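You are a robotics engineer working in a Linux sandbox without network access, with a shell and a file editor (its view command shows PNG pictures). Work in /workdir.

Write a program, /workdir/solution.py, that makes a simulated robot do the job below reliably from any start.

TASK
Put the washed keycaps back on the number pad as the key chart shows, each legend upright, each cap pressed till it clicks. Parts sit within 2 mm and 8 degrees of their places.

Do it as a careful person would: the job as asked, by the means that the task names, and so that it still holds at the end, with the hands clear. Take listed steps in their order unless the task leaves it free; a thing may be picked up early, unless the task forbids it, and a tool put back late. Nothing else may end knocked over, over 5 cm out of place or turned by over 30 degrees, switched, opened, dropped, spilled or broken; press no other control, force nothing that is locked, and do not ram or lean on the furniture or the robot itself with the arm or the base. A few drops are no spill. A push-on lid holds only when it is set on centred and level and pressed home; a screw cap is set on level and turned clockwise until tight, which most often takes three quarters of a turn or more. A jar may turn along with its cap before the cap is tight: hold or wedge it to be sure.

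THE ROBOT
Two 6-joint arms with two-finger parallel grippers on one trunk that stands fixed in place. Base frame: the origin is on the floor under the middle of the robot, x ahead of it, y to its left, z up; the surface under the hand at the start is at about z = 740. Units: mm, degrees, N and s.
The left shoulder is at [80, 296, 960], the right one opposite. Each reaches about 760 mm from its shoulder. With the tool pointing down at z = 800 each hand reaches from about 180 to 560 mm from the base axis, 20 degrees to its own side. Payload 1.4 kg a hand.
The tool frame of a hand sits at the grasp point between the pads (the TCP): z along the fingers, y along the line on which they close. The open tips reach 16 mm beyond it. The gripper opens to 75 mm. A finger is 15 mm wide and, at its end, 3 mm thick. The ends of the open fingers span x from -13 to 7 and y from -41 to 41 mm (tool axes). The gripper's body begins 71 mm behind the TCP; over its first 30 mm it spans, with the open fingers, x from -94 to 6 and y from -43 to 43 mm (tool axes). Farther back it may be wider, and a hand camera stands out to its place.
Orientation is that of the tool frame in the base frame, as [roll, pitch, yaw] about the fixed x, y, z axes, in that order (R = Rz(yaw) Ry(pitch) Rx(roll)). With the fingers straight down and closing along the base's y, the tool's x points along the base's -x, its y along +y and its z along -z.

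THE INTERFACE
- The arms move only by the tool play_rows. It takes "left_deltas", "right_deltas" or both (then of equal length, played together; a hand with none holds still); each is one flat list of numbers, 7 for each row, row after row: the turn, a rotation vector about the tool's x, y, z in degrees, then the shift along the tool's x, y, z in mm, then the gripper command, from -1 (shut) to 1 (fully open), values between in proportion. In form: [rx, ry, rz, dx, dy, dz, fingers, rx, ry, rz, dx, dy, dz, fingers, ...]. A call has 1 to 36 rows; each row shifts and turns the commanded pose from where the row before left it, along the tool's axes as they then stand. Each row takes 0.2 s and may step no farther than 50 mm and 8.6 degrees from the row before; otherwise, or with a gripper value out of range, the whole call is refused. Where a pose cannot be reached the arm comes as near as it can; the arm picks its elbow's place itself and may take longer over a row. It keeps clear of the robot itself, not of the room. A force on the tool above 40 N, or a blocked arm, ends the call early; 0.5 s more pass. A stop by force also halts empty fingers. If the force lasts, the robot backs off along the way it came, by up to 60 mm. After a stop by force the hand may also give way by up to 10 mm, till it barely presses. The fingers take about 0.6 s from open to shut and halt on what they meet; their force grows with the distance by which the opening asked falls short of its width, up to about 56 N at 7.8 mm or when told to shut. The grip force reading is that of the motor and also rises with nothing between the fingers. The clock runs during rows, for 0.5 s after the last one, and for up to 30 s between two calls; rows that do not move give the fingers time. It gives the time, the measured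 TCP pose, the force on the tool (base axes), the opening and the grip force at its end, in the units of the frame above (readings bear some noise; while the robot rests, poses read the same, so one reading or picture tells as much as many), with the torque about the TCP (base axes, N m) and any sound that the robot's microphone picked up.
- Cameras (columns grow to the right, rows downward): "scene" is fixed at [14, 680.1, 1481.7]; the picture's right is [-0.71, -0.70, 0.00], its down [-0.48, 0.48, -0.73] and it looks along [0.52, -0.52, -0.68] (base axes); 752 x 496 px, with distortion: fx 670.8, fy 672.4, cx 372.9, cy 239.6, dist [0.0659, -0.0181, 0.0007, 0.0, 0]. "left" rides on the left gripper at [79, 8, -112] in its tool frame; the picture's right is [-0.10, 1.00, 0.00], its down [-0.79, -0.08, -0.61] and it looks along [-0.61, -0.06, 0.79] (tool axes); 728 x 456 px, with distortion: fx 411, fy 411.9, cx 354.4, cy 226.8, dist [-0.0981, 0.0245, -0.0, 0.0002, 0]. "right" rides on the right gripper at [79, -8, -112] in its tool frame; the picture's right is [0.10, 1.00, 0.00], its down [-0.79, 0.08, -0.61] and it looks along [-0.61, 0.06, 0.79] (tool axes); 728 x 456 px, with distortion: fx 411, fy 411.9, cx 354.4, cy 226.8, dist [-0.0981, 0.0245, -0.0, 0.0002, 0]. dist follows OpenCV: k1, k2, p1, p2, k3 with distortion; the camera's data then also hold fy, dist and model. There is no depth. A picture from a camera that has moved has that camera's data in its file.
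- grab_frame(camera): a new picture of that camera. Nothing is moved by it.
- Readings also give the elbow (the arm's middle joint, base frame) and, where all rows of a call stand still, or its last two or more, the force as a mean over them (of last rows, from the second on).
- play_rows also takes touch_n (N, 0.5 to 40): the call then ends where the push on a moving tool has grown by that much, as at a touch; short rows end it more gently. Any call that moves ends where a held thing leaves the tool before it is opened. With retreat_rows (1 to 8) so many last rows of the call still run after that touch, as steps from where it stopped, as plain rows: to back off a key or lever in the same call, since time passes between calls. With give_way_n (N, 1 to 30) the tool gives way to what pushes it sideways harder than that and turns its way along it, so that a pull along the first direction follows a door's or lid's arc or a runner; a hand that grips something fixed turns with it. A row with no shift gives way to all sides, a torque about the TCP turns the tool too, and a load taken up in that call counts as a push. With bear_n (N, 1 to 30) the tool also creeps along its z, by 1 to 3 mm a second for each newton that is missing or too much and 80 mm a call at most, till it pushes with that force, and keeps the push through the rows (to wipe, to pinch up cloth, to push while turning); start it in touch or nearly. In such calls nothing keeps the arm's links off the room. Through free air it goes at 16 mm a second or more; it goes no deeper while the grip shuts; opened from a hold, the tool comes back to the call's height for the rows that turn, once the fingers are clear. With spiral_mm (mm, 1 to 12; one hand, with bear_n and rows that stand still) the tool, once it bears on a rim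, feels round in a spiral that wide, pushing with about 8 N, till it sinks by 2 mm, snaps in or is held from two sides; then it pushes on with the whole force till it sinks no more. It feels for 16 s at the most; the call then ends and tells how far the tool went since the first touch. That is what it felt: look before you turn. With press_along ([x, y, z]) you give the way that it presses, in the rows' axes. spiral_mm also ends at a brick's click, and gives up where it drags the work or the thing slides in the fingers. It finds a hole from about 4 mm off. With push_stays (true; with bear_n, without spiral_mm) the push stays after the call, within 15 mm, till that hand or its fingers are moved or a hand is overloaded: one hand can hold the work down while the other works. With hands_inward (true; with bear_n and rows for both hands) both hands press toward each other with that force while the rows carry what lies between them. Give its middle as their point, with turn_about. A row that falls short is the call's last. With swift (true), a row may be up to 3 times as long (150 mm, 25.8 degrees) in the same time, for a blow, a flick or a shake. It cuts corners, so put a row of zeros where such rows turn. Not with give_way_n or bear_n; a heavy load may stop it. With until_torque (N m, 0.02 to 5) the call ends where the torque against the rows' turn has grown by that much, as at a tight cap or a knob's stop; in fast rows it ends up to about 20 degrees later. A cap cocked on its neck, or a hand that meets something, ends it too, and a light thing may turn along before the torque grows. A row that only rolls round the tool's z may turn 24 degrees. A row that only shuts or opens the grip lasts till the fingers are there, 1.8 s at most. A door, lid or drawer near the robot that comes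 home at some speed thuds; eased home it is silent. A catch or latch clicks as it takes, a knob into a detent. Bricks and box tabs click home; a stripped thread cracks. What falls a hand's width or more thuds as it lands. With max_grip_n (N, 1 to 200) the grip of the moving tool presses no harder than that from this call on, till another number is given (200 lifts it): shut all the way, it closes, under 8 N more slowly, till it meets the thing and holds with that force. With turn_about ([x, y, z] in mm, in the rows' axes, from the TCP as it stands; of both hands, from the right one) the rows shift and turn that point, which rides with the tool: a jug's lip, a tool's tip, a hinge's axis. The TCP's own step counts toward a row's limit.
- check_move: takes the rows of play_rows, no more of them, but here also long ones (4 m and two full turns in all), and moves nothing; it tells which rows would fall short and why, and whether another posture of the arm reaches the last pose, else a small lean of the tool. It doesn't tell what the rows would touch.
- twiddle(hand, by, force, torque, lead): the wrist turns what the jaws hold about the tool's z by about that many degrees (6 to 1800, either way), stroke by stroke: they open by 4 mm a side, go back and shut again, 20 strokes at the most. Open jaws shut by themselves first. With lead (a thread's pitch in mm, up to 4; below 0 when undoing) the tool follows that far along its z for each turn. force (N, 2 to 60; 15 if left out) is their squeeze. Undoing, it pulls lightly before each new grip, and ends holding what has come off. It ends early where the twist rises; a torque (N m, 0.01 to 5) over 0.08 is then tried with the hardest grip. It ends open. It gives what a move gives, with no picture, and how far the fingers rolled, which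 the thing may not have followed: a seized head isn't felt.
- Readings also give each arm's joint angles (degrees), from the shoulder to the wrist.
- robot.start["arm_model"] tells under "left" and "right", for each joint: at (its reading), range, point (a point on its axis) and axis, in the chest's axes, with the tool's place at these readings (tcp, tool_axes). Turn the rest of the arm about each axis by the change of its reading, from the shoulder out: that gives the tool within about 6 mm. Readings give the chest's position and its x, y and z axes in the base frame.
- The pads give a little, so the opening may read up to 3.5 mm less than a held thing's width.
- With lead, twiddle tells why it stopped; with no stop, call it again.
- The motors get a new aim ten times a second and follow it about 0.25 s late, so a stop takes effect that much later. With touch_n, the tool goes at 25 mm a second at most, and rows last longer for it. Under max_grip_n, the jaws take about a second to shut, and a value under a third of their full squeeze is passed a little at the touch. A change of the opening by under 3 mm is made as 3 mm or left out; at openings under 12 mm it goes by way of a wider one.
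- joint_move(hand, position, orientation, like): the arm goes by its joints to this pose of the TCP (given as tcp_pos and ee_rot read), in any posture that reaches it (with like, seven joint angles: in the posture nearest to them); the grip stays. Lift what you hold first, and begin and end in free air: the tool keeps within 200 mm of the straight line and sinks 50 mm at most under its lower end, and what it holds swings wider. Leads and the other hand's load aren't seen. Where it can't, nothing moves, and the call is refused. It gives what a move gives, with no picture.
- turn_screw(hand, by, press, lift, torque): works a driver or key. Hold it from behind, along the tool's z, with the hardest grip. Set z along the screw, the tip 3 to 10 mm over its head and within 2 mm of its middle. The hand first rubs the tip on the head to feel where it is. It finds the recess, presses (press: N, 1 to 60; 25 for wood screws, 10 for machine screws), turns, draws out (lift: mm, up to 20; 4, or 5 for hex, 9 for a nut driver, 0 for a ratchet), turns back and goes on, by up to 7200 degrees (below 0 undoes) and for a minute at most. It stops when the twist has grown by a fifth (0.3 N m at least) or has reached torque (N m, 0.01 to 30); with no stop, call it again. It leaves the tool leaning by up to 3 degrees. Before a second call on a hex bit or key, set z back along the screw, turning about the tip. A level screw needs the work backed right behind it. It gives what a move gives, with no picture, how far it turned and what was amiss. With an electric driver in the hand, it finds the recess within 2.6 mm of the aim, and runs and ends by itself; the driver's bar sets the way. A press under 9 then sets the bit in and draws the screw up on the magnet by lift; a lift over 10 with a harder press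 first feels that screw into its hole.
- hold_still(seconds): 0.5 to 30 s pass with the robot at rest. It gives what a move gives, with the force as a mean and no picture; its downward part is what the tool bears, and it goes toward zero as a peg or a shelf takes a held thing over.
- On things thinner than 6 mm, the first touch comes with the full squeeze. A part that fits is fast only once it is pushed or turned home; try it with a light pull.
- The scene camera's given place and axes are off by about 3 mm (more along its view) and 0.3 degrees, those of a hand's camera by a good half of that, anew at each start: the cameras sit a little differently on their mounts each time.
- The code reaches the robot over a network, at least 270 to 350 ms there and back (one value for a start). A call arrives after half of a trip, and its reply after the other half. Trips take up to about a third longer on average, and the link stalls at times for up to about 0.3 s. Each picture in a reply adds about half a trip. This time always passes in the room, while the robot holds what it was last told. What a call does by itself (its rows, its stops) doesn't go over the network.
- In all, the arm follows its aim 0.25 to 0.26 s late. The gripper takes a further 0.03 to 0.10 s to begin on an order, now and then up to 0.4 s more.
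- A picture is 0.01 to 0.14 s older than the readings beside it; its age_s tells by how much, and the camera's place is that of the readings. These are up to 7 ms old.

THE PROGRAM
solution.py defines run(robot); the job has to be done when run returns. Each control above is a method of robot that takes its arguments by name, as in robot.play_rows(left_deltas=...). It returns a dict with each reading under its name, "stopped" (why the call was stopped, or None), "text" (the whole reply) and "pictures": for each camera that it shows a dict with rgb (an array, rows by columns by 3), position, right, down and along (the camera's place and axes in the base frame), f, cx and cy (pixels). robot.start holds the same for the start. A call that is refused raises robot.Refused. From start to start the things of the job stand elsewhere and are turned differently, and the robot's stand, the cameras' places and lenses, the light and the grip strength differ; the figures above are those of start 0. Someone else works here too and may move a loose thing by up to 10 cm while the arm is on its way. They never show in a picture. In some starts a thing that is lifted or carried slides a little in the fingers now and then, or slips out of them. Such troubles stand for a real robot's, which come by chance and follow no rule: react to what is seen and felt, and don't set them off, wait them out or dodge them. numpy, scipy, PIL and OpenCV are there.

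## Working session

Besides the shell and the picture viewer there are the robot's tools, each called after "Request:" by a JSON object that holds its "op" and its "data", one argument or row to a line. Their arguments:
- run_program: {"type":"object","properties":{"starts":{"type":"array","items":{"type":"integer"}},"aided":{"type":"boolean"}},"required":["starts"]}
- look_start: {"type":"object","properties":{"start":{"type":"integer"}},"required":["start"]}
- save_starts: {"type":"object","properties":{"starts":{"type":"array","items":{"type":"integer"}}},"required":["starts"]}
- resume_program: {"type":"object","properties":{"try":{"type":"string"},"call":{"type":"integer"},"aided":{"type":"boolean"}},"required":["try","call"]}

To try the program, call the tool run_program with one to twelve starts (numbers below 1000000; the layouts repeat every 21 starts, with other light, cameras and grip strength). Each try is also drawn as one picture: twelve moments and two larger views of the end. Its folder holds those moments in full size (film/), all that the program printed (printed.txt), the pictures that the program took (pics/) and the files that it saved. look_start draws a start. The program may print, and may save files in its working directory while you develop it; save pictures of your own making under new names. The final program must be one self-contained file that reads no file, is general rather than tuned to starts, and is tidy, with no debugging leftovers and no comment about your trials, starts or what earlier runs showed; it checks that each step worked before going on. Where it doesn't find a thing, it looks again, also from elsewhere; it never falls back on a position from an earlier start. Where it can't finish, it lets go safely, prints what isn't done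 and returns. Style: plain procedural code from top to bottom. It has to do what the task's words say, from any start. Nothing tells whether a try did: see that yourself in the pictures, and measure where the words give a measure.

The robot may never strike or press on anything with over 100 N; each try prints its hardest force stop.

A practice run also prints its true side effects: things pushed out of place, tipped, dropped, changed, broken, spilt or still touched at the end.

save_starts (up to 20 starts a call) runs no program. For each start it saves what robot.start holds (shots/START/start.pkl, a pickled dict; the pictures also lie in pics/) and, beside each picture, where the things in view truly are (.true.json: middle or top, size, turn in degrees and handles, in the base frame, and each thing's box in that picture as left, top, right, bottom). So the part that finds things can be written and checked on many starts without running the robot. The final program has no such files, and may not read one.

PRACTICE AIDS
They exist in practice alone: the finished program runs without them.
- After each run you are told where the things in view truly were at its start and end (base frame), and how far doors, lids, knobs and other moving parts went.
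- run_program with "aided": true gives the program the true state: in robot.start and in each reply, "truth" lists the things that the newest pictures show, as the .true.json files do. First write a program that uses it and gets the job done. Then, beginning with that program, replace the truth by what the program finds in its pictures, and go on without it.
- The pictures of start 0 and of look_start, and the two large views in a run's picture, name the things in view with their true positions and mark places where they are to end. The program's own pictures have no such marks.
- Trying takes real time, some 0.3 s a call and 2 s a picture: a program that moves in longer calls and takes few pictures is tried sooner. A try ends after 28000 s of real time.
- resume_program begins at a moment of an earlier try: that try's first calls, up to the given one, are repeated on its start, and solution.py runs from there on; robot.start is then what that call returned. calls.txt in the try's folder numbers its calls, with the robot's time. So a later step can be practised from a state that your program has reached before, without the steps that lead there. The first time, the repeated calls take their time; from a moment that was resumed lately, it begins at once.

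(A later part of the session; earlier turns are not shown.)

Request:
{"op": "run_program", "data": {
  "starts": [70,71,72,73,74,75,76,77,78,79,80,81],
  "aided": false
}}

```text
start 70: the program ran to its end; ended at 1355 s after 623 calls; force stops 0; side effects: none; picture: runs/064_start70/film.png
truly, at the start (base frame, mm): num lock keycap middle [560.0, 278.0, 746.0], turned 55.0 degrees; slash keycap middle [334.0, 292.0, 746.0], turned 87.0 degrees; star keycap middle [513.0, 258.0, 746.0], turned -87.0 degrees; minus keycap middle [426.0, 108.0, 746.0], turned 17.0 degrees; digit seven keycap middle [744.0, -96.0, 746.0], turned -117.0 degrees; digit eight keycap middle [307.0, 217.0, 746.0], turned 42.0 degrees; digit nine keycap middle [340.0, -41.0, 746.0], turned -179.0 degrees; plus keycap middle [405.0, 158.0, 746.0], turned -102.0 degrees; digit four keycap middle [468.0, 394.0, 746.0], turned -148.0 degrees; digit five keycap middle [594.0, 2.0, 746.0], turned 116.0 degrees; digit six keycap middle [518.0, -19.0, 746.0], turned -138.0 degrees; digit one keycap middle [627.0, 416.0, 746.0], turned 178.0 degrees; digit two keycap middle [509.0, 369.0, 746.0], turned 118.0 degrees; digit three keycap middle [360.0, 77.0, 746.0], turned -176.0 degrees; enter keycap middle [487.0, 48.0, 746.0], turned -85.0 degrees; digit zero keycap middle [400.0, 215.0, 746.0], turned 17.0 degrees
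truly, at the end (base frame, mm): num lock keycap middle [561.0, 177.0, 770.0], turned -91.0 degrees; slash keycap middle [561.0, 158.0, 770.0], turned -90.0 degrees; star keycap middle [561.0, 139.0, 770.0], turned -90.0 degrees; minus keycap middle [561.0, 120.0, 770.0], turned -92.0 degrees; digit seven keycap middle [542.0, 177.0, 770.0], turned -91.0 degrees; digit eight keycap middle [542.0, 158.0, 770.0], turned -90.0 degrees; digit nine keycap middle [542.0, 139.0, 770.0], turned -89.0 degrees; plus keycap middle [533.0, 120.0, 770.0], turned -90.0 degrees; digit four keycap middle [523.0, 177.0, 770.0], turned -89.0 degrees; digit five keycap middle [523.0, 158.0, 770.0], turned -90.0 degrees; digit six keycap middle [523.0, 139.0, 770.0], turned -90.0 degrees; digit one keycap middle [504.0, 177.0, 770.0], turned -88.0 degrees; digit two keycap middle [504.0, 158.0, 770.0], turned -88.0 degrees; digit three keycap middle [504.0, 139.0, 770.0], turned -90.0 degrees; enter keycap middle [495.0, 120.0, 770.0], turned -90.0 degrees; digit zero keycap middle [485.0, 168.0, 770.0], turned -90.0 degrees
17 of 17 caps are on their stems.

start 71: the program ran to its end; ended at 1375 s after 627 calls; force stops 0; side effects: none; picture: runs/064_start71/film.png
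truly, at the start (base frame, mm): num lock keycap middle [582.0, -72.0, 746.0], turned -148.0 degrees; slash keycap middle [428.0, 114.0, 746.0], turned 33.0 degrees; star keycap middle [457.0, 258.0, 746.0], turned -153.0 degrees; minus keycap middle [529.0, -158.0, 746.0], turned 118.0 degrees; digit seven keycap middle [436.0, 63.0, 746.0], turned 81.0 degrees; digit eight keycap middle [625.0, 409.0, 746.0], turned -60.0 degrees; digit nine keycap middle [336.0, 161.0, 746.0], turned 138.0 degrees; plus keycap middle [427.0, -183.0, 746.0], turned -168.0 degrees; digit four keycap middle [365.0, 313.0, 746.0], turned 148.0 degrees; digit five keycap middle [500.0, -43.0, 746.0], turned 135.0 degrees; digit six keycap middle [523.0, 304.0, 746.0], turned 13.0 degrees; digit one keycap middle [422.0, 431.0, 746.0], turned 28.0 degrees; digit two keycap middle [324.0, 77.0, 746.0], turned -38.0 degrees; digit three keycap middle [634.0, 246.0, 746.0], turned 29.0 degrees; enter keycap middle [526.0, 358.0, 746.0], turned 116.0 degrees; digit zero keycap middle [622.0, -6.0, 746.0], turned 81.0 degrees
truly, at the end (base frame, mm): num lock keycap middle [562.0, 175.0, 770.0], turned -89.0 degrees; slash keycap middle [562.0, 156.0, 770.0], turned -91.0 degrees; star keycap middle [562.0, 136.0, 770.0], turned -89.0 degrees; minus keycap middle [562.0, 117.0, 770.0], turned -90.0 degrees; digit seven keycap middle [543.0, 174.0, 770.0], turned -91.0 degrees; digit eight keycap middle [543.0, 155.0, 770.0], turned -93.0 degrees; digit nine keycap middle [543.0, 136.0, 770.0], turned -88.0 degrees; plus keycap middle [533.0, 117.0, 770.0], turned -90.0 degrees; digit four keycap middle [524.0, 174.0, 770.0], turned -89.0 degrees; digit five keycap middle [524.0,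 155.0, 770.0], turned -90.0 degrees; digit six keycap middle [524.0, 136.0, 770.0], turned -89.0 degrees; digit one keycap middle [505.0, 174.0, 770.0], turned -92.0 degrees; digit two keycap middle [505.0, 155.0, 770.0], turned -94.0 degrees; digit three keycap middle [505.0, 136.0, 770.0], turned -90.0 degrees; enter keycap middle [495.0, 117.0, 770.0], turned -88.0 degrees; digit zero keycap middle [486.0, 165.0, 770.0], turned -90.0 degrees
17 of 17 caps are on their stems.

start 72: the program ran to its end; ended at 1575 s after 759 calls; force stops 0; side effects: none; picture: runs/064_start72/film.png
truly, at the start (base frame, mm): num lock keycap middle [625.0, 209.0, 746.0], turned 10.0 degrees; slash keycap middle [434.0, 89.0, 746.0], turned 135.0 degrees; star keycap middle [569.0, 323.0, 746.0], turned 134.0 degrees; minus keycap middle [632.0, 4.0, 746.0], turned -92.0 degrees; digit seven keycap middle [492.0, -156.0, 746.0], turned -143.0 degrees; digit eight keycap middle [435.0, 215.0, 746.0], turned -166.0 degrees; digit nine keycap middle [607.0, -158.0, 746.0], turned -97.0 degrees; plus keycap middle [338.0, -201.0, 746.0], turned -72.0 degrees; digit four keycap middle [352.0, 71.0, 746.0], turned 77.0 degrees; digit five keycap middle [628.0, -247.0, 746.0], turned -10.0 degrees; digit six keycap middle [585.0, 368.0, 746.0], turned -168.0 degrees; digit one keycap middle [349.0, -20.0, 746.0], turned 1.0 degrees; digit two keycap middle [561.0, 160.0, 746.0], turned -41.0 degrees; digit three keycap middle [494.0, 188.0, 746.0], turned 39.0 degrees; enter keycap middle [499.0, -61.0, 746.0], turned -122.0 degrees; digit zero keycap middle [581.0, -224.0, 746.0], turned -134.0 degrees
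truly, at the end (base frame, mm): num lock keycap middle [563.0, 74.0, 770.0], turned -89.0 degrees; slash keycap middle [563.0, 55.0, 770.0], turned -89.0 degrees; star keycap middle [563.0, 36.0, 770.0], turned -93.0 degrees; minus keycap middle [563.0, 17.0, 770.0], turned -91.0 degrees; digit seven keycap middle [544.0, 74.0, 770.0], turned -92.0 degrees; digit eight keycap middle [544.0, 55.0, 770.0], turned -91.0 degrees; digit nine keycap middle [544.0, 36.0, 770.0], turned -91.0 degrees; plus keycap middle [534.0, 17.0, 770.0], turned -90.0 degrees; digit four keycap middle [525.0, 74.0, 770.0], turned -88.0 degrees; digit five keycap middle [525.0, 55.0, 770.0], turned -89.0 degrees; digit six keycap middle [525.0, 36.0, 770.0], turned -92.0 degrees; digit one keycap middle [506.0, 74.0, 770.0], turned -91.0 degrees; digit two keycap middle [506.0, 55.0, 770.0], turned -89.0 degrees; digit three keycap middle [506.0, 36.0, 770.0], turned -92.0 degrees; enter keycap middle [496.0, 17.0, 770.0], turned -92.0 degrees; digit zero keycap middle [487.0, 64.0, 770.0], turned -90.0 degrees
17 of 17 caps are on their stems.

start 73: the program ran to its end; ended at 1493 s after 672 calls; force stops 0; side effects: none; picture: runs/064_start73/film.png
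truly, at the start (base frame, mm): num lock keycap middle [578.0, 143.0, 746.0], turned 99.0 degrees; slash keycap middle [372.0, 14.0, 746.0], turned 79.0 degrees; star keycap middle [489.0, 326.0, 746.0], turned 57.0 degrees; minus keycap middle [427.0, -74.0, 746.0], turned -89.0 degrees; digit seven keycap middle [389.0, -46.0, 746.0], turned 3.0 degrees; digit eight keycap middle [537.0, 334.0, 746.0], turned 37.0 degrees; digit nine keycap middle [340.0, 196.0, 746.0], turned -98.0 degrees; plus keycap middle [530.0, -57.0, 746.0], turned 51.0 degrees; digit four keycap middle [653.0, 254.0, 746.0], turned 159.0 degrees; digit five keycap middle [526.0, -250.0, 746.0], turned -177.0 degrees; digit six keycap middle [449.0, 167.0, 746.0], turned -23.0 degrees; digit one keycap middle [553.0, 246.0, 746.0], turned -177.0 degrees; digit two keycap middle [319.0, 46.0, 746.0], turned 102.0 degrees; digit three keycap middle [544.0, -168.0, 746.0], turned 80.0 degrees; enter keycap middle [497.0, -124.0, 746.0], turned -56.0 degrees; digit zero keycap middle [382.0, 65.0, 746.0], turned -61.0 degrees
truly, at the end (base frame, mm): num lock keycap middle [561.0, 76.0, 770.0], turned -90.0 degrees; slash keycap middle [561.0, 57.0, 770.0], turned -91.0 degrees; star keycap middle [561.0, 38.0, 770.0], turned -91.0 degrees; minus keycap middle [561.0, 19.0, 770.0], turned -91.0 degrees; digit seven keycap middle [542.0, 76.0, 770.0], turned -89.0 degrees; digit eight keycap middle [542.0, 57.0, 770.0], turned -91.0 degrees; digit nine keycap middle [542.0, 38.0, 770.0], turned -92.0 degrees; plus keycap middle [532.0, 19.0, 770.0], turned -92.0 degrees; digit four keycap middle [523.0, 76.0, 770.0], turned -92.0 degrees; digit five keycap middle [523.0, 57.0, 770.0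], turned -90.0 degrees; digit six keycap middle [523.0, 38.0, 770.0], turned -90.0 degrees; digit one keycap middle [504.0, 76.0, 770.0], turned -90.0 degrees; digit two keycap middle [503.0, 57.0, 770.0], turned -86.0 degrees; digit three keycap middle [503.0, 38.0, 770.0], turned -91.0 degrees; enter keycap middle [494.0, 19.0, 770.0], turned -90.0 degrees; digit zero keycap middle [484.0, 67.0, 770.0], turned -90.0 degrees
17 of 17 caps are on their stems.

start 74: the program ran to its end; ended at 1451 s after 656 calls; force stops 0; side effects: none; picture: runs/064_start74/film.png
truly, at the start (base frame, mm): num lock keycap middle [523.0, 175.0, 746.0], turned -88.0 degrees; slash keycap middle [396.0, -51.0, 746.0], turned -100.0 degrees; star keycap middle [455.0, 338.0, 746.0], turned 170.0 degrees; minus keycap middle [378.0, 25.0, 746.0], turned -120.0 degrees; digit seven keycap middle [477.0, -113.0, 746.0], turned 91.0 degrees; digit eight keycap middle [508.0, -71.0, 746.0], turned 97.0 degrees; digit nine keycap middle [354.0, 242.0, 746.0], turned 20.0 degrees; plus keycap middle [559.0, -221.0, 746.0], turned 100.0 degrees; digit four keycap middle [419.0, 62.0, 746.0], turned -82.0 degrees; digit five keycap middle [449.0, -210.0, 746.0], turned -143.0 degrees; digit six keycap middle [595.0, 215.0, 746.0], turned 126.0 degrees; digit one keycap middle [443.0, 155.0, 746.0], turned 137.0 degrees; digit two keycap middle [701.0, 334.0, 746.0], turned -83.0 degrees; digit three keycap middle [612.0, 130.0, 746.0], turned 26.0 degrees; enter keycap middle [583.0, 384.0, 746.0], turned -60.0 degrees; digit zero keycap middle [499.0, -166.0, 746.0], turned -141.0 degrees
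truly, at the end (base frame, mm): num lock keycap middle [562.0, 76.0, 770.0], turned -91.0 degrees; slash keycap middle [561.0, 57.0, 770.0], turned -93.0 degrees; star keycap middle [561.0, 38.0, 770.0], turned -92.0 degrees; minus keycap middle [561.0, 19.0, 770.0], turned -89.0 degrees; digit seven keycap middle [542.0, 76.0, 770.0], turned -89.0 degrees; digit eight keycap middle [542.0, 57.0, 770.0], turned -91.0 degrees; digit nine keycap middle [542.0, 38.0, 770.0], turned -92.0 degrees; plus keycap middle [533.0, 19.0, 770.0], turned -90.0 degrees; digit four keycap middle [523.0, 76.0, 770.0], turned -90.0 degrees; digit five keycap middle [523.0, 57.0, 770.0], turned -89.0 degrees; digit six keycap middle [523.0, 38.0, 770.0], turned -90.0 degrees; digit one keycap middle [504.0, 76.0, 770.0], turned -89.0 degrees; digit two keycap middle [504.0, 57.0, 770.0], turned -89.0 degrees; digit three keycap middle [504.0, 38.0, 770.0], turned -89.0 degrees; enter keycap middle [495.0, 19.0, 770.0], turned -90.0 degrees; digit zero keycap middle [485.0, 67.0, 770.0], turned -89.0 degrees
17 of 17 caps are on their stems.

start 75: the program ran to its end; ended at 1550 s after 699 calls; force stops 0; side effects: none; picture: runs/064_start75/film.png
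truly, at the start (base frame, mm): num lock keycap middle [633.0, 298.0, 746.0], turned -180.0 degrees; slash keycap middle [576.0, 231.0, 746.0], turned 129.0 degrees; star keycap middle [462.0, 389.0, 746.0], turned 137.0 degrees; minus keycap middle [501.0, -48.0, 746.0], turned 26.0 degrees; digit seven keycap middle [651.0, -200.0, 746.0], turned 46.0 degrees; digit eight keycap middle [469.0, 293.0, 746.0], turned -123.0 degrees; digit nine keycap middle [535.0, -191.0, 746.0], turned -10.0 degrees; plus keycap middle [637.0, -251.0, 746.0], turned 103.0 degrees; digit four keycap middle [521.0, 215.0, 746.0], turned -29.0 degrees; digit five keycap middle [354.0, -56.0, 746.0], turned -112.0 degrees; digit six keycap middle [339.0, 56.0, 746.0], turned -39.0 degrees; digit one keycap middle [642.0, 24.0, 746.0], turned -7.0 degrees; digit two keycap middle [374.0, 214.0, 746.0], turned 130.0 degrees; digit three keycap middle [394.0, -254.0, 746.0], turned 168.0 degrees; enter keycap middle [415.0, 175.0, 746.0], turned 13.0 degrees; digit zero keycap middle [424.0, 101.0, 746.0], turned -37.0 degrees
truly, at the end (base frame, mm): num lock keycap middle [562.0, 77.0, 770.0], turned -91.0 degrees; slash keycap middle [562.0, 58.0, 770.0], turned -91.0 degrees; star keycap middle [562.0, 39.0, 770.0], turned -91.0 degrees; minus keycap middle [562.0, 20.0, 770.0], turned -91.0 degrees; digit seven keycap middle [543.0, 77.0, 770.0], turned -90.0 degrees; digit eight keycap middle [543.0, 58.0, 770.0], turned -89.0 degrees; digit nine keycap middle [543.0, 39.0, 770.0], turned -89.0 degrees; plus keycap middle [533.0, 20.0, 770.0], turned -91.0 degrees; digit four keycap middle [524.0, 77.0, 770.0], turned -91.0 degrees; digit five keycap middle [524.0, 58.0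, 770.0], turned -94.0 degrees; digit six keycap middle [524.0, 39.0, 770.0], turned -89.0 degrees; digit one keycap middle [505.0, 77.0, 770.0], turned -91.0 degrees; digit two keycap middle [505.0, 58.0, 770.0], turned -92.0 degrees; digit three keycap middle [505.0, 39.0, 770.0], turned -92.0 degrees; enter keycap middle [495.0, 20.0, 770.0], turned -91.0 degrees; digit zero keycap middle [486.0, 68.0, 770.0], turned -90.0 degrees
17 of 17 caps are on their stems.

start 76: the program ran to its end; ended at 1503 s after 635 calls; force stops 0; side effects: none; picture: runs/064_start76/film.png
truly, at the start (base frame, mm): num lock keycap middle [341.0, 299.0, 746.0], turned 86.0 degrees; slash keycap middle [402.0, 259.0, 746.0], turned -158.0 degrees; star keycap middle [557.0, -35.0, 746.0], turned -59.0 degrees; minus keycap middle [419.0, 77.0, 746.0], turned 69.0 degrees; digit seven keycap middle [483.0, -72.0, 746.0], turned 7.0 degrees; digit eight keycap middle [473.0, 232.0, 746.0], turned 81.0 degrees; digit nine keycap middle [612.0, -140.0, 746.0], turned 128.0 degrees; plus keycap middle [325.0, 79.0, 746.0], turned 121.0 degrees; digit four keycap middle [385.0, 190.0, 746.0], turned -120.0 degrees; digit five keycap middle [427.0, -29.0, 746.0], turned -4.0 degrees; digit six keycap middle [593.0, 221.0, 746.0], turned -159.0 degrees; digit one keycap middle [505.0, 334.0, 746.0], turned 68.0 degrees; digit two keycap middle [438.0, 32.0, 746.0], turned 82.0 degrees; digit three keycap middle [378.0, 144.0, 746.0], turned -135.0 degrees; enter keycap middle [488.0, 160.0, 746.0], turned -76.0 degrees; digit zero keycap middle [528.0, -144.0, 746.0], turned 36.0 degrees
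truly, at the end (base frame, mm): num lock keycap middle [562.0, 76.0, 770.0], turned -90.0 degrees; slash keycap middle [562.0, 57.0, 770.0], turned -91.0 degrees; star keycap middle [562.0, 38.0, 770.0], turned -91.0 degrees; minus keycap middle [562.0, 19.0, 770.0], turned -90.0 degrees; digit seven keycap middle [543.0, 77.0, 770.0], turned -91.0 degrees; digit eight keycap middle [543.0, 58.0, 770.0], turned -90.0 degrees; digit nine keycap middle [543.0, 39.0, 770.0], turned -89.0 degrees; plus keycap middle [533.0, 20.0, 770.0], turned -90.0 degrees; digit four keycap middle [524.0, 77.0, 770.0], turned -92.0 degrees; digit five keycap middle [524.0, 58.0, 770.0], turned -89.0 degrees; digit six keycap middle [524.0, 39.0, 770.0], turned -92.0 degrees; digit one keycap middle [505.0, 77.0, 770.0], turned -92.0 degrees; digit two keycap middle [505.0, 58.0, 770.0], turned -90.0 degrees; digit three keycap middle [505.0, 39.0, 770.0], turned -91.0 degrees; enter keycap middle [495.0, 20.0, 770.0], turned -90.0 degrees; digit zero keycap middle [486.0, 68.0, 770.0], turned -91.0 degrees
17 of 17 caps are on their stems.

start 77: the program ran to its end; ended at 1494 s after 692 calls; force stops 0; side effects: none; picture: runs/064_start77/film.png
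truly, at the start (base frame, mm): num lock keycap middle [507.0, 236.0, 746.0], turned 80.0 degrees; slash keycap middle [650.0, 358.0, 746.0], turned 82.0 degrees; star keycap middle [381.0, 191.0, 746.0], turned 101.0 degrees; minus keycap middle [481.0, -131.0, 746.0], turned -155.0 degrees; digit seven keycap middle [620.0, 140.0, 746.0], turned 172.0 degrees; digit eight keycap middle [334.0, 277.0, 746.0], turned -40.0 degrees; digit nine keycap middle [457.0, 239.0, 746.0], turned -103.0 degrees; plus keycap middle [568.0, 4.0, 746.0], turned 65.0 degrees; digit four keycap middle [327.0, 121.0, 746.0], turned 64.0 degrees; digit five keycap middle [428.0, 149.0, 746.0], turned -66.0 degrees; digit six keycap middle [517.0, 444.0, 746.0], turned 75.0 degrees; digit one keycap middle [722.0, 426.0, 746.0], turned -17.0 degrees; digit two keycap middle [632.0, 90.0, 746.0], turned 139.0 degrees; digit three keycap middle [363.0, 236.0, 746.0], turned -17.0 degrees; enter keycap middle [517.0, 318.0, 746.0], turned 65.0 degrees; digit zero keycap middle [466.0, 54.0, 746.0], turned 132.0 degrees
truly, at the end (base frame, mm): num lock keycap middle [561.0, 177.0, 770.0], turned -89.0 degrees; slash keycap middle [561.0, 158.0, 770.0], turned -89.0 degrees; star keycap middle [561.0, 139.0, 770.0], turned -89.0 degrees; minus keycap middle [562.0, 120.0, 770.0], turned -88.0 degrees; digit seven keycap middle [542.0, 176.0, 770.0], turned -89.0 degrees; digit eight keycap middle [542.0, 157.0, 770.0], turned -87.0 degrees; digit nine keycap middle [542.0, 138.0, 770.0], turned -89.0 degrees; plus keycap middle [533.0, 119.0, 770.0], turned -90.0 degrees; digit four keycap middle [523.0, 176.0, 770.0], turned -89.0 degrees; digit five keycap middle [523.0, 157.0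, 770.0], turned -92.0 degrees; digit six keycap middle [523.0, 138.0, 770.0], turned -90.0 degrees; digit one keycap middle [504.0, 176.0, 770.0], turned -91.0 degrees; digit two keycap middle [504.0, 157.0, 770.0], turned -86.0 degrees; digit three keycap middle [504.0, 138.0, 770.0], turned -87.0 degrees; enter keycap middle [495.0, 119.0, 770.0], turned -89.0 degrees; digit zero keycap middle [485.0, 166.0, 770.0], turned -89.0 degrees
17 of 17 caps are on their stems.

start 78: the program ran to its end; ended at 1854 s after 790 calls; force stops 0; side effects: none; picture: runs/064_start78/film.png
truly, at the start (base frame, mm): num lock keycap middle [299.0, 334.0, 746.0], turned -111.0 degrees; slash keycap middle [783.0, 333.0, 746.0], turned 94.0 degrees; star keycap middle [550.0, 269.0, 746.0], turned 32.0 degrees; minus keycap middle [467.0, -102.0, 746.0], turned 19.0 degrees; digit seven keycap middle [464.0, 270.0, 746.0], turned 61.0 degrees; digit eight keycap middle [678.0, 372.0, 746.0], turned -9.0 degrees; digit nine keycap middle [463.0, -43.0, 746.0], turned -16.0 degrees; plus keycap middle [300.0, 27.0, 746.0], turned 12.0 degrees; digit four keycap middle [378.0, 255.0, 746.0], turned -68.0 degrees; digit five keycap middle [367.0, 91.0, 746.0], turned 26.0 degrees; digit six keycap middle [359.0, 305.0, 746.0], turned 163.0 degrees; digit one keycap middle [423.0, -35.0, 746.0], turned 58.0 degrees; digit two keycap middle [337.0, 154.0, 746.0], turned -27.0 degrees; digit three keycap middle [520.0, -42.0, 746.0], turned 122.0 degrees; enter keycap middle [512.0, 462.0, 746.0], turned 159.0 degrees; digit zero keycap middle [586.0, -36.0, 746.0], turned -71.0 degrees
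truly, at the end (base frame, mm): num lock keycap middle [563.0, 125.0, 770.0], turned -90.0 degrees; slash keycap middle [563.0, 106.0, 770.0], turned -88.0 degrees; star keycap middle [562.0, 87.0, 770.0], turned -90.0 degrees; minus keycap middle [562.0, 68.0, 770.0], turned -92.0 degrees; digit seven keycap middle [544.0, 125.0, 770.0], turned -94.0 degrees; digit eight keycap middle [544.0, 106.0, 770.0], turned -89.0 degrees; digit nine keycap middle [543.0, 87.0, 770.0], turned -91.0 degrees; plus keycap middle [534.0, 68.0, 770.0], turned -90.0 degrees; digit four keycap middle [525.0, 125.0, 770.0], turned -92.0 degrees; digit five keycap middle [524.0, 106.0, 770.0], turned -92.0 degrees; digit six keycap middle [524.0, 87.0, 770.0], turned -90.0 degrees; digit one keycap middle [506.0, 125.0, 770.0], turned -90.0 degrees; digit two keycap middle [505.0, 106.0, 770.0], turned -90.0 degrees; digit three keycap middle [505.0, 87.0, 770.0], turned -89.0 degrees; enter keycap middle [496.0, 68.0, 770.0], turned -89.0 degrees; digit zero keycap middle [486.0, 116.0, 770.0], turned -90.0 degrees
truly, parts that move: digit zero switch stem slides from 0 (shut) to 3 (open) mm: -0 at the start, -0 to -0 on the way, -0 at the end; digit two switch stem slides from 0 (shut) to 3 (open) mm: -0 at the start, -0 to -0 on the way, -0 at the end; digit three switch stem slides from 0 (shut) to 3 (open) mm: -0 at the start, -0 to -0 on the way, -0 at the end; enter switch stem slides from 0 (shut) to 3 (open) mm: -0 at the start, -0 to -0 on the way, -0 at the end; decimal point switch stem slides from 0 (shut) to 3 (open) mm: -0 at the start, -0 to -0 on the way, -0 at the end; plus switch stem slides from 0 (shut) to 3 (open) mm: -0 at the start, -0 to 3.2 on the way, -0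 at the end; digit seven switch stem slides from 0 (shut) to 3 (open) mm: -0 at the start, -0 to -0 on the way, -0 at the end; num lock switch stem slides from 0 (shut) to 3 (open) mm: -0 at the start, -0 to 3.2 on the way, -0 at the end
17 of 17 caps are on their stems.

start 79: the program ran to its end; ended at 1319 s after 604 calls; force stops 0; side effects: none; picture: runs/064_start79/film.png
truly, at the start (base frame, mm): num lock keycap middle [502.0, -71.0, 746.0], turned 91.0 degrees; slash keycap middle [362.0, 180.0, 746.0], turned 129.0 degrees; star keycap middle [429.0, -62.0, 746.0], turned 57.0 degrees; minus keycap middle [541.0, -44.0, 746.0], turned 50.0 degrees; digit seven keycap middle [380.0, -209.0, 746.0], turned 153.0 degrees; digit eight keycap middle [344.0, 265.0, 746.0], turned 103.0 degrees; digit nine keycap middle [611.0, 172.0, 746.0], turned 19.0 degrees; plus keycap middle [428.0, 6.0, 746.0], turned 165.0 degrees; digit four keycap middle [536.0, 227.0, 746.0], turned -98.0 degrees; digit five keycap middle [547.0, 147.0, 746.0], turned -45.0 degrees; digit six keycap middle [480.0, 197.0, 746.0], turned 151.0 degrees; digit one keycap middle [381.0, 83.0, 746.0], turned 98.0 degrees; digit two keycap middle [455.0, -201.0, 746.0], turned -110.0 degrees; digit three keycap middle [357.0, -73.0, 746.0], turned -70.0 degrees; enter keycap middle [541.0, 299.0, 746.0], turned -34.0 degrees; digit zero keycap middle [548.0, -130.0, 746.0], turned -150.0 degrees
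truly, at the end (base frame, mm): num lock keycap middle [562.0, 74.0, 770.0], turned -92.0 degrees; slash keycap middle [562.0, 55.0, 770.0], turned -91.0 degrees; star keycap middle [562.0, 36.0, 770.0], turned -91.0 degrees; minus keycap middle [561.0, 17.0, 770.0], turned -91.0 degrees; digit seven keycap middle [543.0, 74.0, 770.0], turned -92.0 degrees; digit eight keycap middle [543.0, 55.0, 770.0], turned -92.0 degrees; digit nine keycap middle [543.0, 36.0, 770.0], turned -93.0 degrees; plus keycap middle [533.0, 18.0, 770.0], turned -91.0 degrees; digit four keycap middle [524.0, 75.0, 770.0], turned -91.0 degrees; digit five keycap middle [524.0, 56.0, 770.0], turned -90.0 degrees; digit six keycap middle [524.0, 37.0, 770.0], turned -95.0 degrees; digit one keycap middle [505.0, 75.0, 770.0], turned -92.0 degrees; digit two keycap middle [505.0, 56.0, 770.0], turned -89.0 degrees; digit three keycap middle [504.0, 37.0, 770.0], turned -93.0 degrees; enter keycap middle [495.0, 18.0, 770.0], turned -92.0 degrees; digit zero keycap middle [486.0, 66.0, 770.0], turned -90.0 degrees
truly, parts that move: plus switch stem slides from 0 (shut) to 3 (open) mm: -0 at the start, -0 to -0 on the way, -0 at the end; enter switch stem slides from 0 (shut) to 3 (open) mm: -0 at the start, -0 to -0 on the way, -0 at the end; digit zero switch stem slides from 0 (shut) to 3 (open) mm: -0 at the start, -0 to -0 on the way, -0 at the end; star switch stem slides from 0 (shut) to 3 (open) mm: -0 at the start, -0 to 3.2 on the way, -0 at the end; digit two switch stem slides from 0 (shut) to 3 (open) mm: -0 at the start, -0 to -0 on the way, -0 at the end; decimal point switch stem slides from 0 (shut) to 3 (open) mm: -0 at the start, -0 to -0 on the way, -0 at the end; digit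 seven switch stem slides from 0 (shut) to 3 (open) mm: -0 at the start, -0 to -0 on the way, -0 at the end
17 of 17 caps are on their stems.

start 80: the program ran to its end; ended at 1815 s after 775 calls; force stops 0; side effects: none; picture: runs/064_start80/film.png
truly, at the start (base frame, mm): num lock keycap middle [523.0, 144.0, 746.0], turned -7.0 degrees; slash keycap middle [276.0, 277.0, 746.0], turned 104.0 degrees; star keycap middle [579.0, 272.0, 746.0], turned 21.0 degrees; minus keycap middle [589.0, 195.0, 746.0], turned 77.0 degrees; digit seven keycap middle [511.0, -24.0, 746.0], turned 18.0 degrees; digit eight keycap middle [398.0, -8.0, 746.0], turned 153.0 degrees; digit nine keycap middle [607.0, -52.0, 746.0], turned 39.0 degrees; plus keycap middle [535.0, -249.0, 746.0], turned 89.0 degrees; digit four keycap middle [486.0, 359.0, 746.0], turned 108.0 degrees; digit five keycap middle [380.0, 42.0, 746.0], turned 103.0 degrees; digit six keycap middle [722.0, 267.0, 746.0], turned 171.0 degrees; digit one keycap middle [378.0, 270.0, 746.0], turned 52.0 degrees; digit two keycap middle [522.0, 186.0, 746.0], turned 15.0 degrees; digit three keycap middle [333.0, 44.0, 746.0], turned 153.0 degrees; enter keycap middle [477.0, -107.0, 746.0], turned -23.0 degrees; digit zero keycap middle [558.0, -295.0, 746.0], turned -87.0 degrees
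truly, at the end (base frame, mm): num lock keycap middle [562.0, 75.0, 770.0], turned -88.0 degrees; slash keycap middle [562.0, 56.0, 770.0], turned -90.0 degrees; star keycap middle [562.0, 37.0, 770.0], turned -93.0 degrees; minus keycap middle [562.0, 18.0, 770.0], turned -90.0 degrees; digit seven keycap middle [543.0, 75.0, 770.0], turned -90.0 degrees; digit eight keycap middle [543.0, 56.0, 770.0], turned -89.0 degrees; digit nine keycap middle [543.0, 37.0, 770.0], turned -90.0 degrees; plus keycap middle [534.0, 18.0, 770.0], turned -90.0 degrees; digit four keycap middle [524.0, 75.0, 770.0], turned -90.0 degrees; digit five keycap middle [524.0, 56.0, 770.0], turned -90.0 degrees; digit six keycap middle [524.0, 37.0, 770.0], turned -90.0 degrees; digit one keycap middle [505.0, 75.0, 770.0], turned -90.0 degrees; digit two keycap middle [505.0, 55.0, 770.0], turned -89.0 degrees; digit three keycap middle [505.0, 36.0, 770.0], turned -92.0 degrees; enter keycap middle [496.0, 17.0, 770.0], turned -91.0 degrees; digit zero keycap middle [486.0, 65.0, 770.0], turned -89.0 degrees
truly, parts that move: plus switch stem slides from 0 (shut) to 3 (open) mm: -0 at the start, -0 to -0 on the way, -0 at the end; enter switch stem slides from 0 (shut) to 3 (open) mm: -0 at the start, -0 to 3.2 on the way, -0 at the end; decimal point switch stem slides from 0 (shut) to 3 (open) mm: -0 at the start, -0 to -0 on the way, -0 at the end; minus switch stem slides from 0 (shut) to 3 (open) mm: -0 at the start, -0 to 3.2 on the way, -0 at the end; digit three switch stem slides from 0 (shut) to 3 (open) mm: -0 at the start, -0 to -0 on the way, -0 at the end; digit one switch stem slides from 0 (shut) to 3 (open) mm: -0 at the start, -0 to -0 on the way, -0 at the end;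 num lock switch stem slides from 0 (shut) to 3 (open) mm: -0 at the start, -0 to 3.2 on the way, -0 at the end; digit zero switch stem slides from 0 (shut) to 3 (open) mm: -0 at the start, -0 to -0 on the way, -0 at the end
17 of 17 caps are on their stems.

start 81: the program ran to its end; ended at 1430 s after 661 calls; force stops 0; side effects: none; picture: runs/064_start81/film.png
truly, at the start (base frame, mm): num lock keycap middle [440.0, 252.0, 746.0], turned -136.0 degrees; slash keycap middle [707.0, 246.0, 746.0], turned -123.0 degrees; star keycap middle [453.0, 212.0, 746.0], turned 51.0 degrees; minus keycap middle [593.0, -137.0, 746.0], turned 5.0 degrees; digit seven keycap middle [523.0, -129.0, 746.0], turned -116.0 degrees; digit eight keycap middle [494.0, 192.0, 746.0], turned -83.0 degrees; digit nine keycap middle [509.0, -46.0, 746.0], turned -42.0 degrees; plus keycap middle [418.0, -160.0, 746.0], turned 124.0 degrees; digit four keycap middle [398.0, 78.0, 746.0], turned 25.0 degrees; digit five keycap middle [623.0, -173.0, 746.0], turned -85.0 degrees; digit six keycap middle [458.0, -27.0, 746.0], turned -60.0 degrees; digit one keycap middle [520.0, 358.0, 746.0], turned 108.0 degrees; digit two keycap middle [318.0, -9.0, 746.0], turned -148.0 degrees; digit three keycap middle [371.0, 37.0, 746.0], turned -159.0 degrees; enter keycap middle [595.0, 198.0, 746.0], turned -70.0 degrees; digit zero keycap middle [548.0, -68.0, 746.0], turned -97.0 degrees
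truly, at the end (base frame, mm): num lock keycap middle [562.0, 75.0, 770.0], turned -90.0 degrees; slash keycap middle [562.0, 55.0, 770.0], turned -89.0 degrees; star keycap middle [561.0, 36.0, 770.0], turned -92.0 degrees; minus keycap middle [561.0, 17.0, 770.0], turned -92.0 degrees; digit seven keycap middle [543.0, 75.0, 770.0], turned -95.0 degrees; digit eight keycap middle [543.0, 56.0, 770.0], turned -92.0 degrees; digit nine keycap middle [542.0, 37.0, 770.0], turned -90.0 degrees; plus keycap middle [533.0, 18.0, 770.0], turned -91.0 degrees; digit four keycap middle [524.0, 75.0, 770.0], turned -92.0 degrees; digit five keycap middle [524.0, 56.0, 770.0], turned -90.0 degrees; digit six keycap middle [523.0, 37.0, 770.0], turned -91.0 degrees; digit one keycap middle [505.0, 75.0, 770.0], turned -89.0 degrees; digit two keycap middle [505.0, 56.0, 770.0], turned -91.0 degrees; digit three keycap middle [504.0, 37.0, 770.0], turned -91.0 degrees; enter keycap middle [495.0, 18.0, 770.0], turned -90.0 degrees; digit zero keycap middle [486.0, 66.0, 770.0], turned -90.0 degrees
17 of 17 caps are on their stems.
```

```bash
cd /workdir; cat dev/ends.py; python dev/ends.py 064; for d in runs/064_*; do echo $d $(cat $d/printed.txt | tr '\n' '|') "left-the-tool: $(grep -c -i 'left the tool' $d/calls.txt) thud: $(grep -c -i thud $d/calls.txt)"; done; head -5 runs/064_start70/calls.txt | cut -c1-250; cmp solution.py dev/final_063.py && echo same
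```

```text
import sys,glob,cv2,numpy as np
tiles=[]
for r in sorted(glob.glob('/workdir/runs/%s_start*'%sys.argv[1]),key=lambda r:int(r.split('start')[1])):
    f=sorted(glob.glob(r+'/pics/*.png'),key=lambda f:int(f.split('/')[-1].split('_')[0]))[-1]
    im=cv2.imread(f)[::-1,::-1].astype(float)
    o=(im[...,2]>1.4*im[...,1])&(im[...,1]>1.5*im[...,0])&(im[...,2]>60)
    n,l,st,c=cv2.connectedComponentsWithStats(o.astype('u1'))
    x,y=c[1+st[1:,4].argmax()].astype(int)
    im=np.pad(im,((200,200),(200,200),(0,0)))[y+200-175:y+200+75,x+200-170:x+200+70]
    im=np.clip(im*230/np.percentile(im,99.5),0,255).astype('u1')
    im=cv2.resize(im,None,fx=1.6,fy=1.6,interpolation=cv2.INTER_CUBIC);cv2.putText(im,r.split('_')[-1],(4,18),0,0.6,(0,255,255),2);tiles.append(im)
while len(tiles)%4:tiles.append(0*tiles[0])
cv2.imwrite('/workdir/dev/v.png',np.vstack([np.hstack(tiles[i:i+4]) for i in range(0,len(tiles),4)]))
runs/064_start70 17 of 17 caps are on their stems.| left-the-tool: 0 thud: 0
runs/064_start71 17 of 17 caps are on their stems.| left-the-tool: 0 thud: 0
runs/064_start72 17 of 17 caps are on their stems.| left-the-tool: 0 thud: 0
runs/064_start73 17 of 17 caps are on their stems.| left-the-tool: 0 thud: 0
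runs/064_start74 17 of 17 caps are on their stems.| left-the-tool: 0 thud: 0
runs/064_start75 17 of 17 caps are on their stems.| left-the-tool: 0 thud: 0
runs/064_start76 17 of 17 caps are on their stems.| left-the-tool: 0 thud: 0
runs/064_start77 17 of 17 caps are on their stems.| left-the-tool: 0 thud: 0
runs/064_start78 17 of 17 caps are on their stems.| left-the-tool: 0 thud: 0
runs/064_start79 17 of 17 caps are on their stems.| left-the-tool: 0 thud: 0
runs/064_start80 17 of 17 caps are on their stems.| left-the-tool: 0 thud: 0
runs/064_start81 17 of 17 caps are on their stems.| left-the-tool: 0 thud: 0
1 1.2 s joint_move
2 4.5 s play_rows
3 5.6 s joint_move
4 10.1 s play_rows
5 10.4 s grab_frame
same
```

View /workdir/dev/v.png

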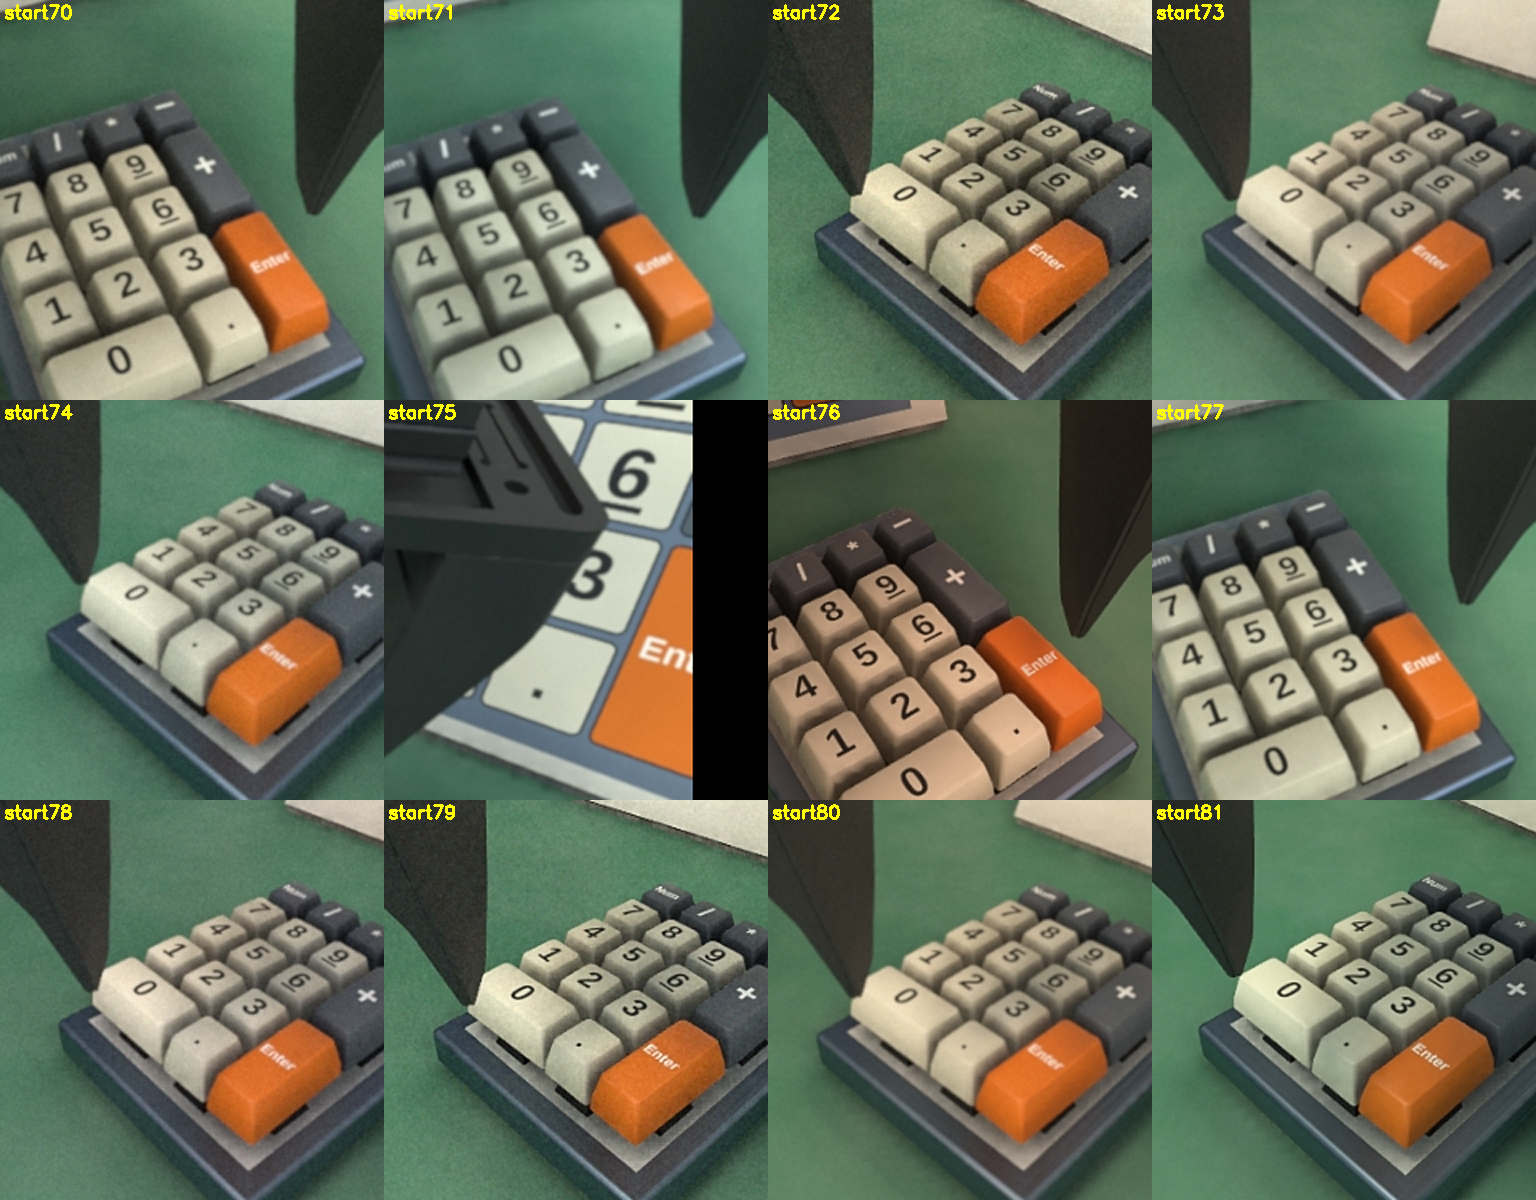

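```bash
cd /workdir && ls runs/064_start75 runs/064_start75/film; ls runs/064_start75/pics | tail -4; cat runs/064_*/calls.txt | cut -d' ' -f4- | sort | uniq -c | sort -rn | head; python - <<'EOF'
import glob,cv2
f=sorted(glob.glob('runs/064_start75/pics/*.png'),key=lambda f:int(f.split('/')[-1].split('_')[0]))[-1]
cv2.imwrite('dev/v.png',cv2.resize(cv2.imread(f)[::-1,::-1],None,fx=2,fy=2,interpolation=cv2.INTER_CUBIC))
EOF
```

```text
runs/064_start75:
calls.txt
film
film.png
pics
printed.txt
solution.py

runs/064_start75/film:
00_0s.png
01_40s.png
02_104s.png
03_156s.png
04_242s.png
05_339s.png
06_529s.png
07_731s.png
08_909s.png
09_1069s.png
10_1327s.png
11_1550s.png
757_right.json
757_right.png
759_right.json
759_right.png
   5444 play_rows
   2549 grab_frame
    200 joint_move
```

View /workdir/dev/v.png

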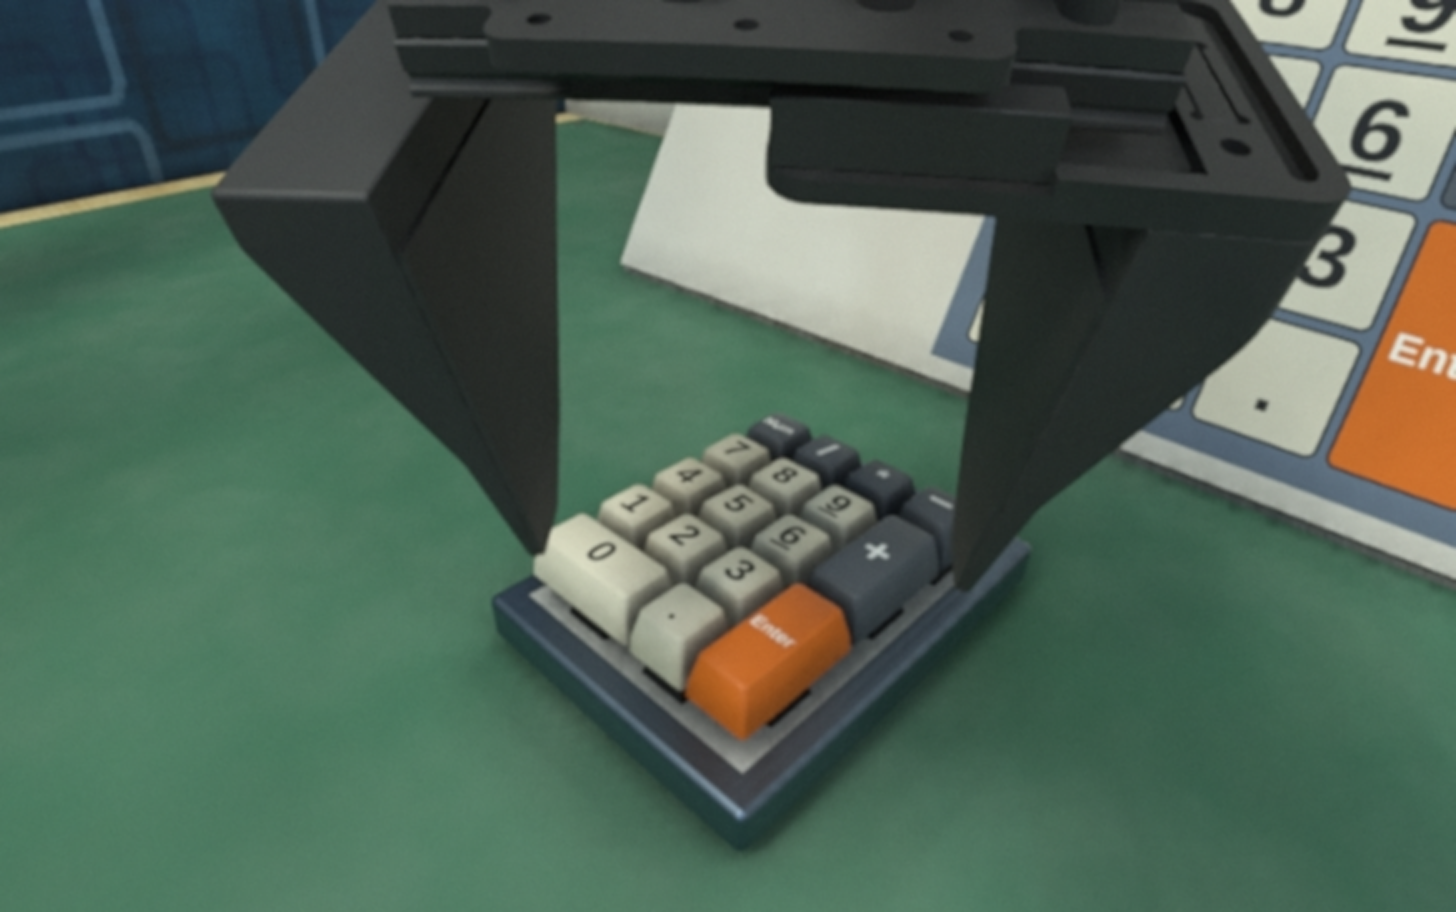

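View /workdir/runs/064_start78/film.png

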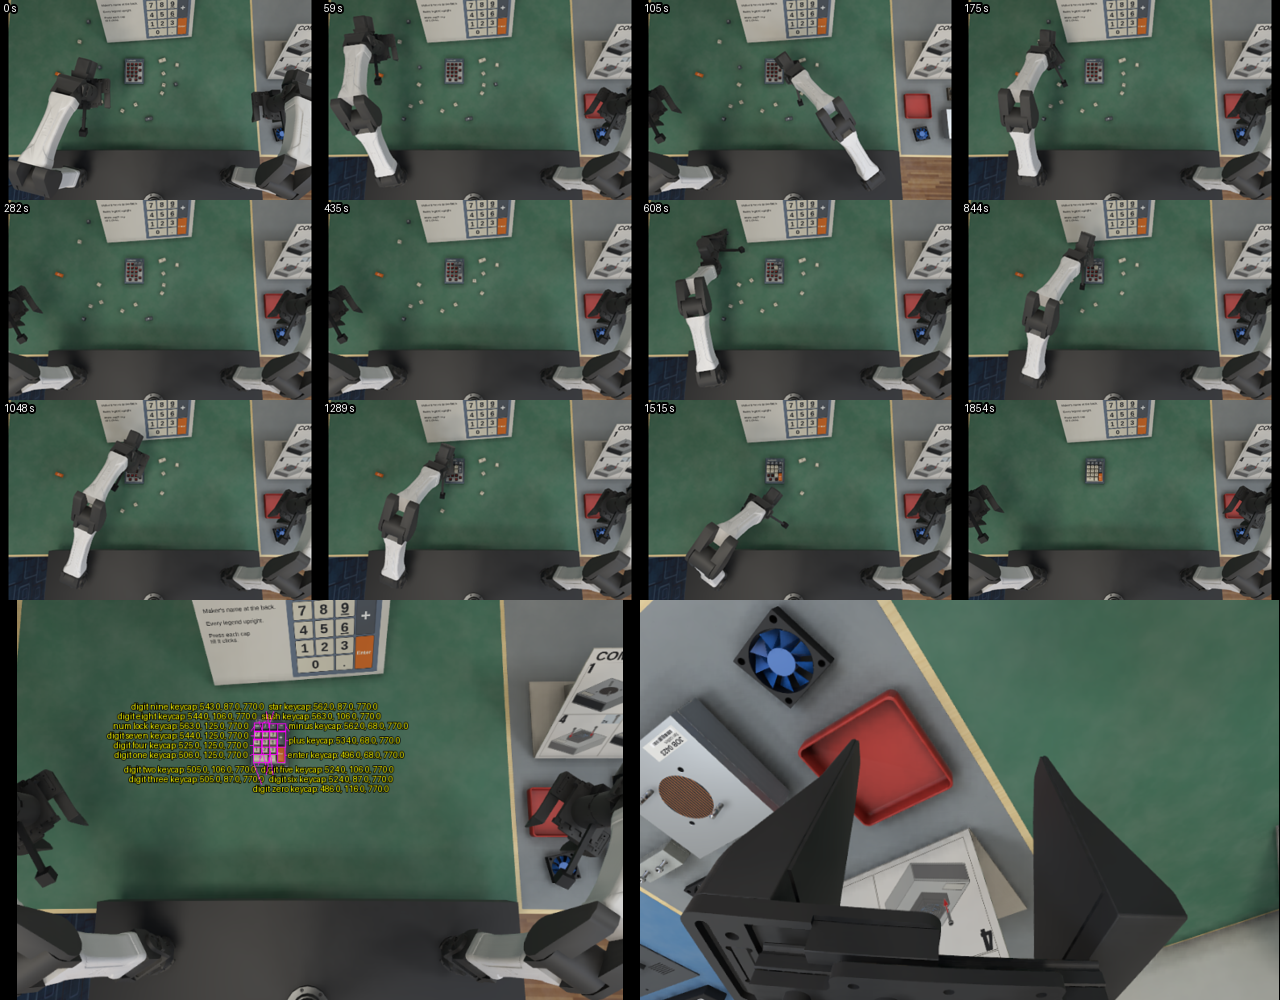

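```bash
cd /workdir && cmp solution.py runs/064_start70/solution.py && echo identical; grep -n -i "truth\|open(\|pickle\|DEV\b\|trial\|debug\|print(" solution.py; grep -n "#" solution.py | grep -v -- "-----"; python -c "import ast;ast.parse(open('solution.py').read())" && echo parses
```

```text
identical
1983:            print("Interrupted:", repr(error))
1988:    print(f"{len(S.seated)} of {len(KEYS)} caps are on their stems.")
1992:            print(note, *sorted(keys))
28:# The key chart: row (towards the back) and column (towards the left), in key pitches.
370:# Per arm the filter holds: four joint offsets that turn the tool, an offset of its place in the base
371:# and in the tool frame, five terms that vary with posture, and a local rest that fades as the arm moves.
791:# Each legend as pen strokes, in tenths of a millimetre to the right of and above the cap's middle.
parses
```

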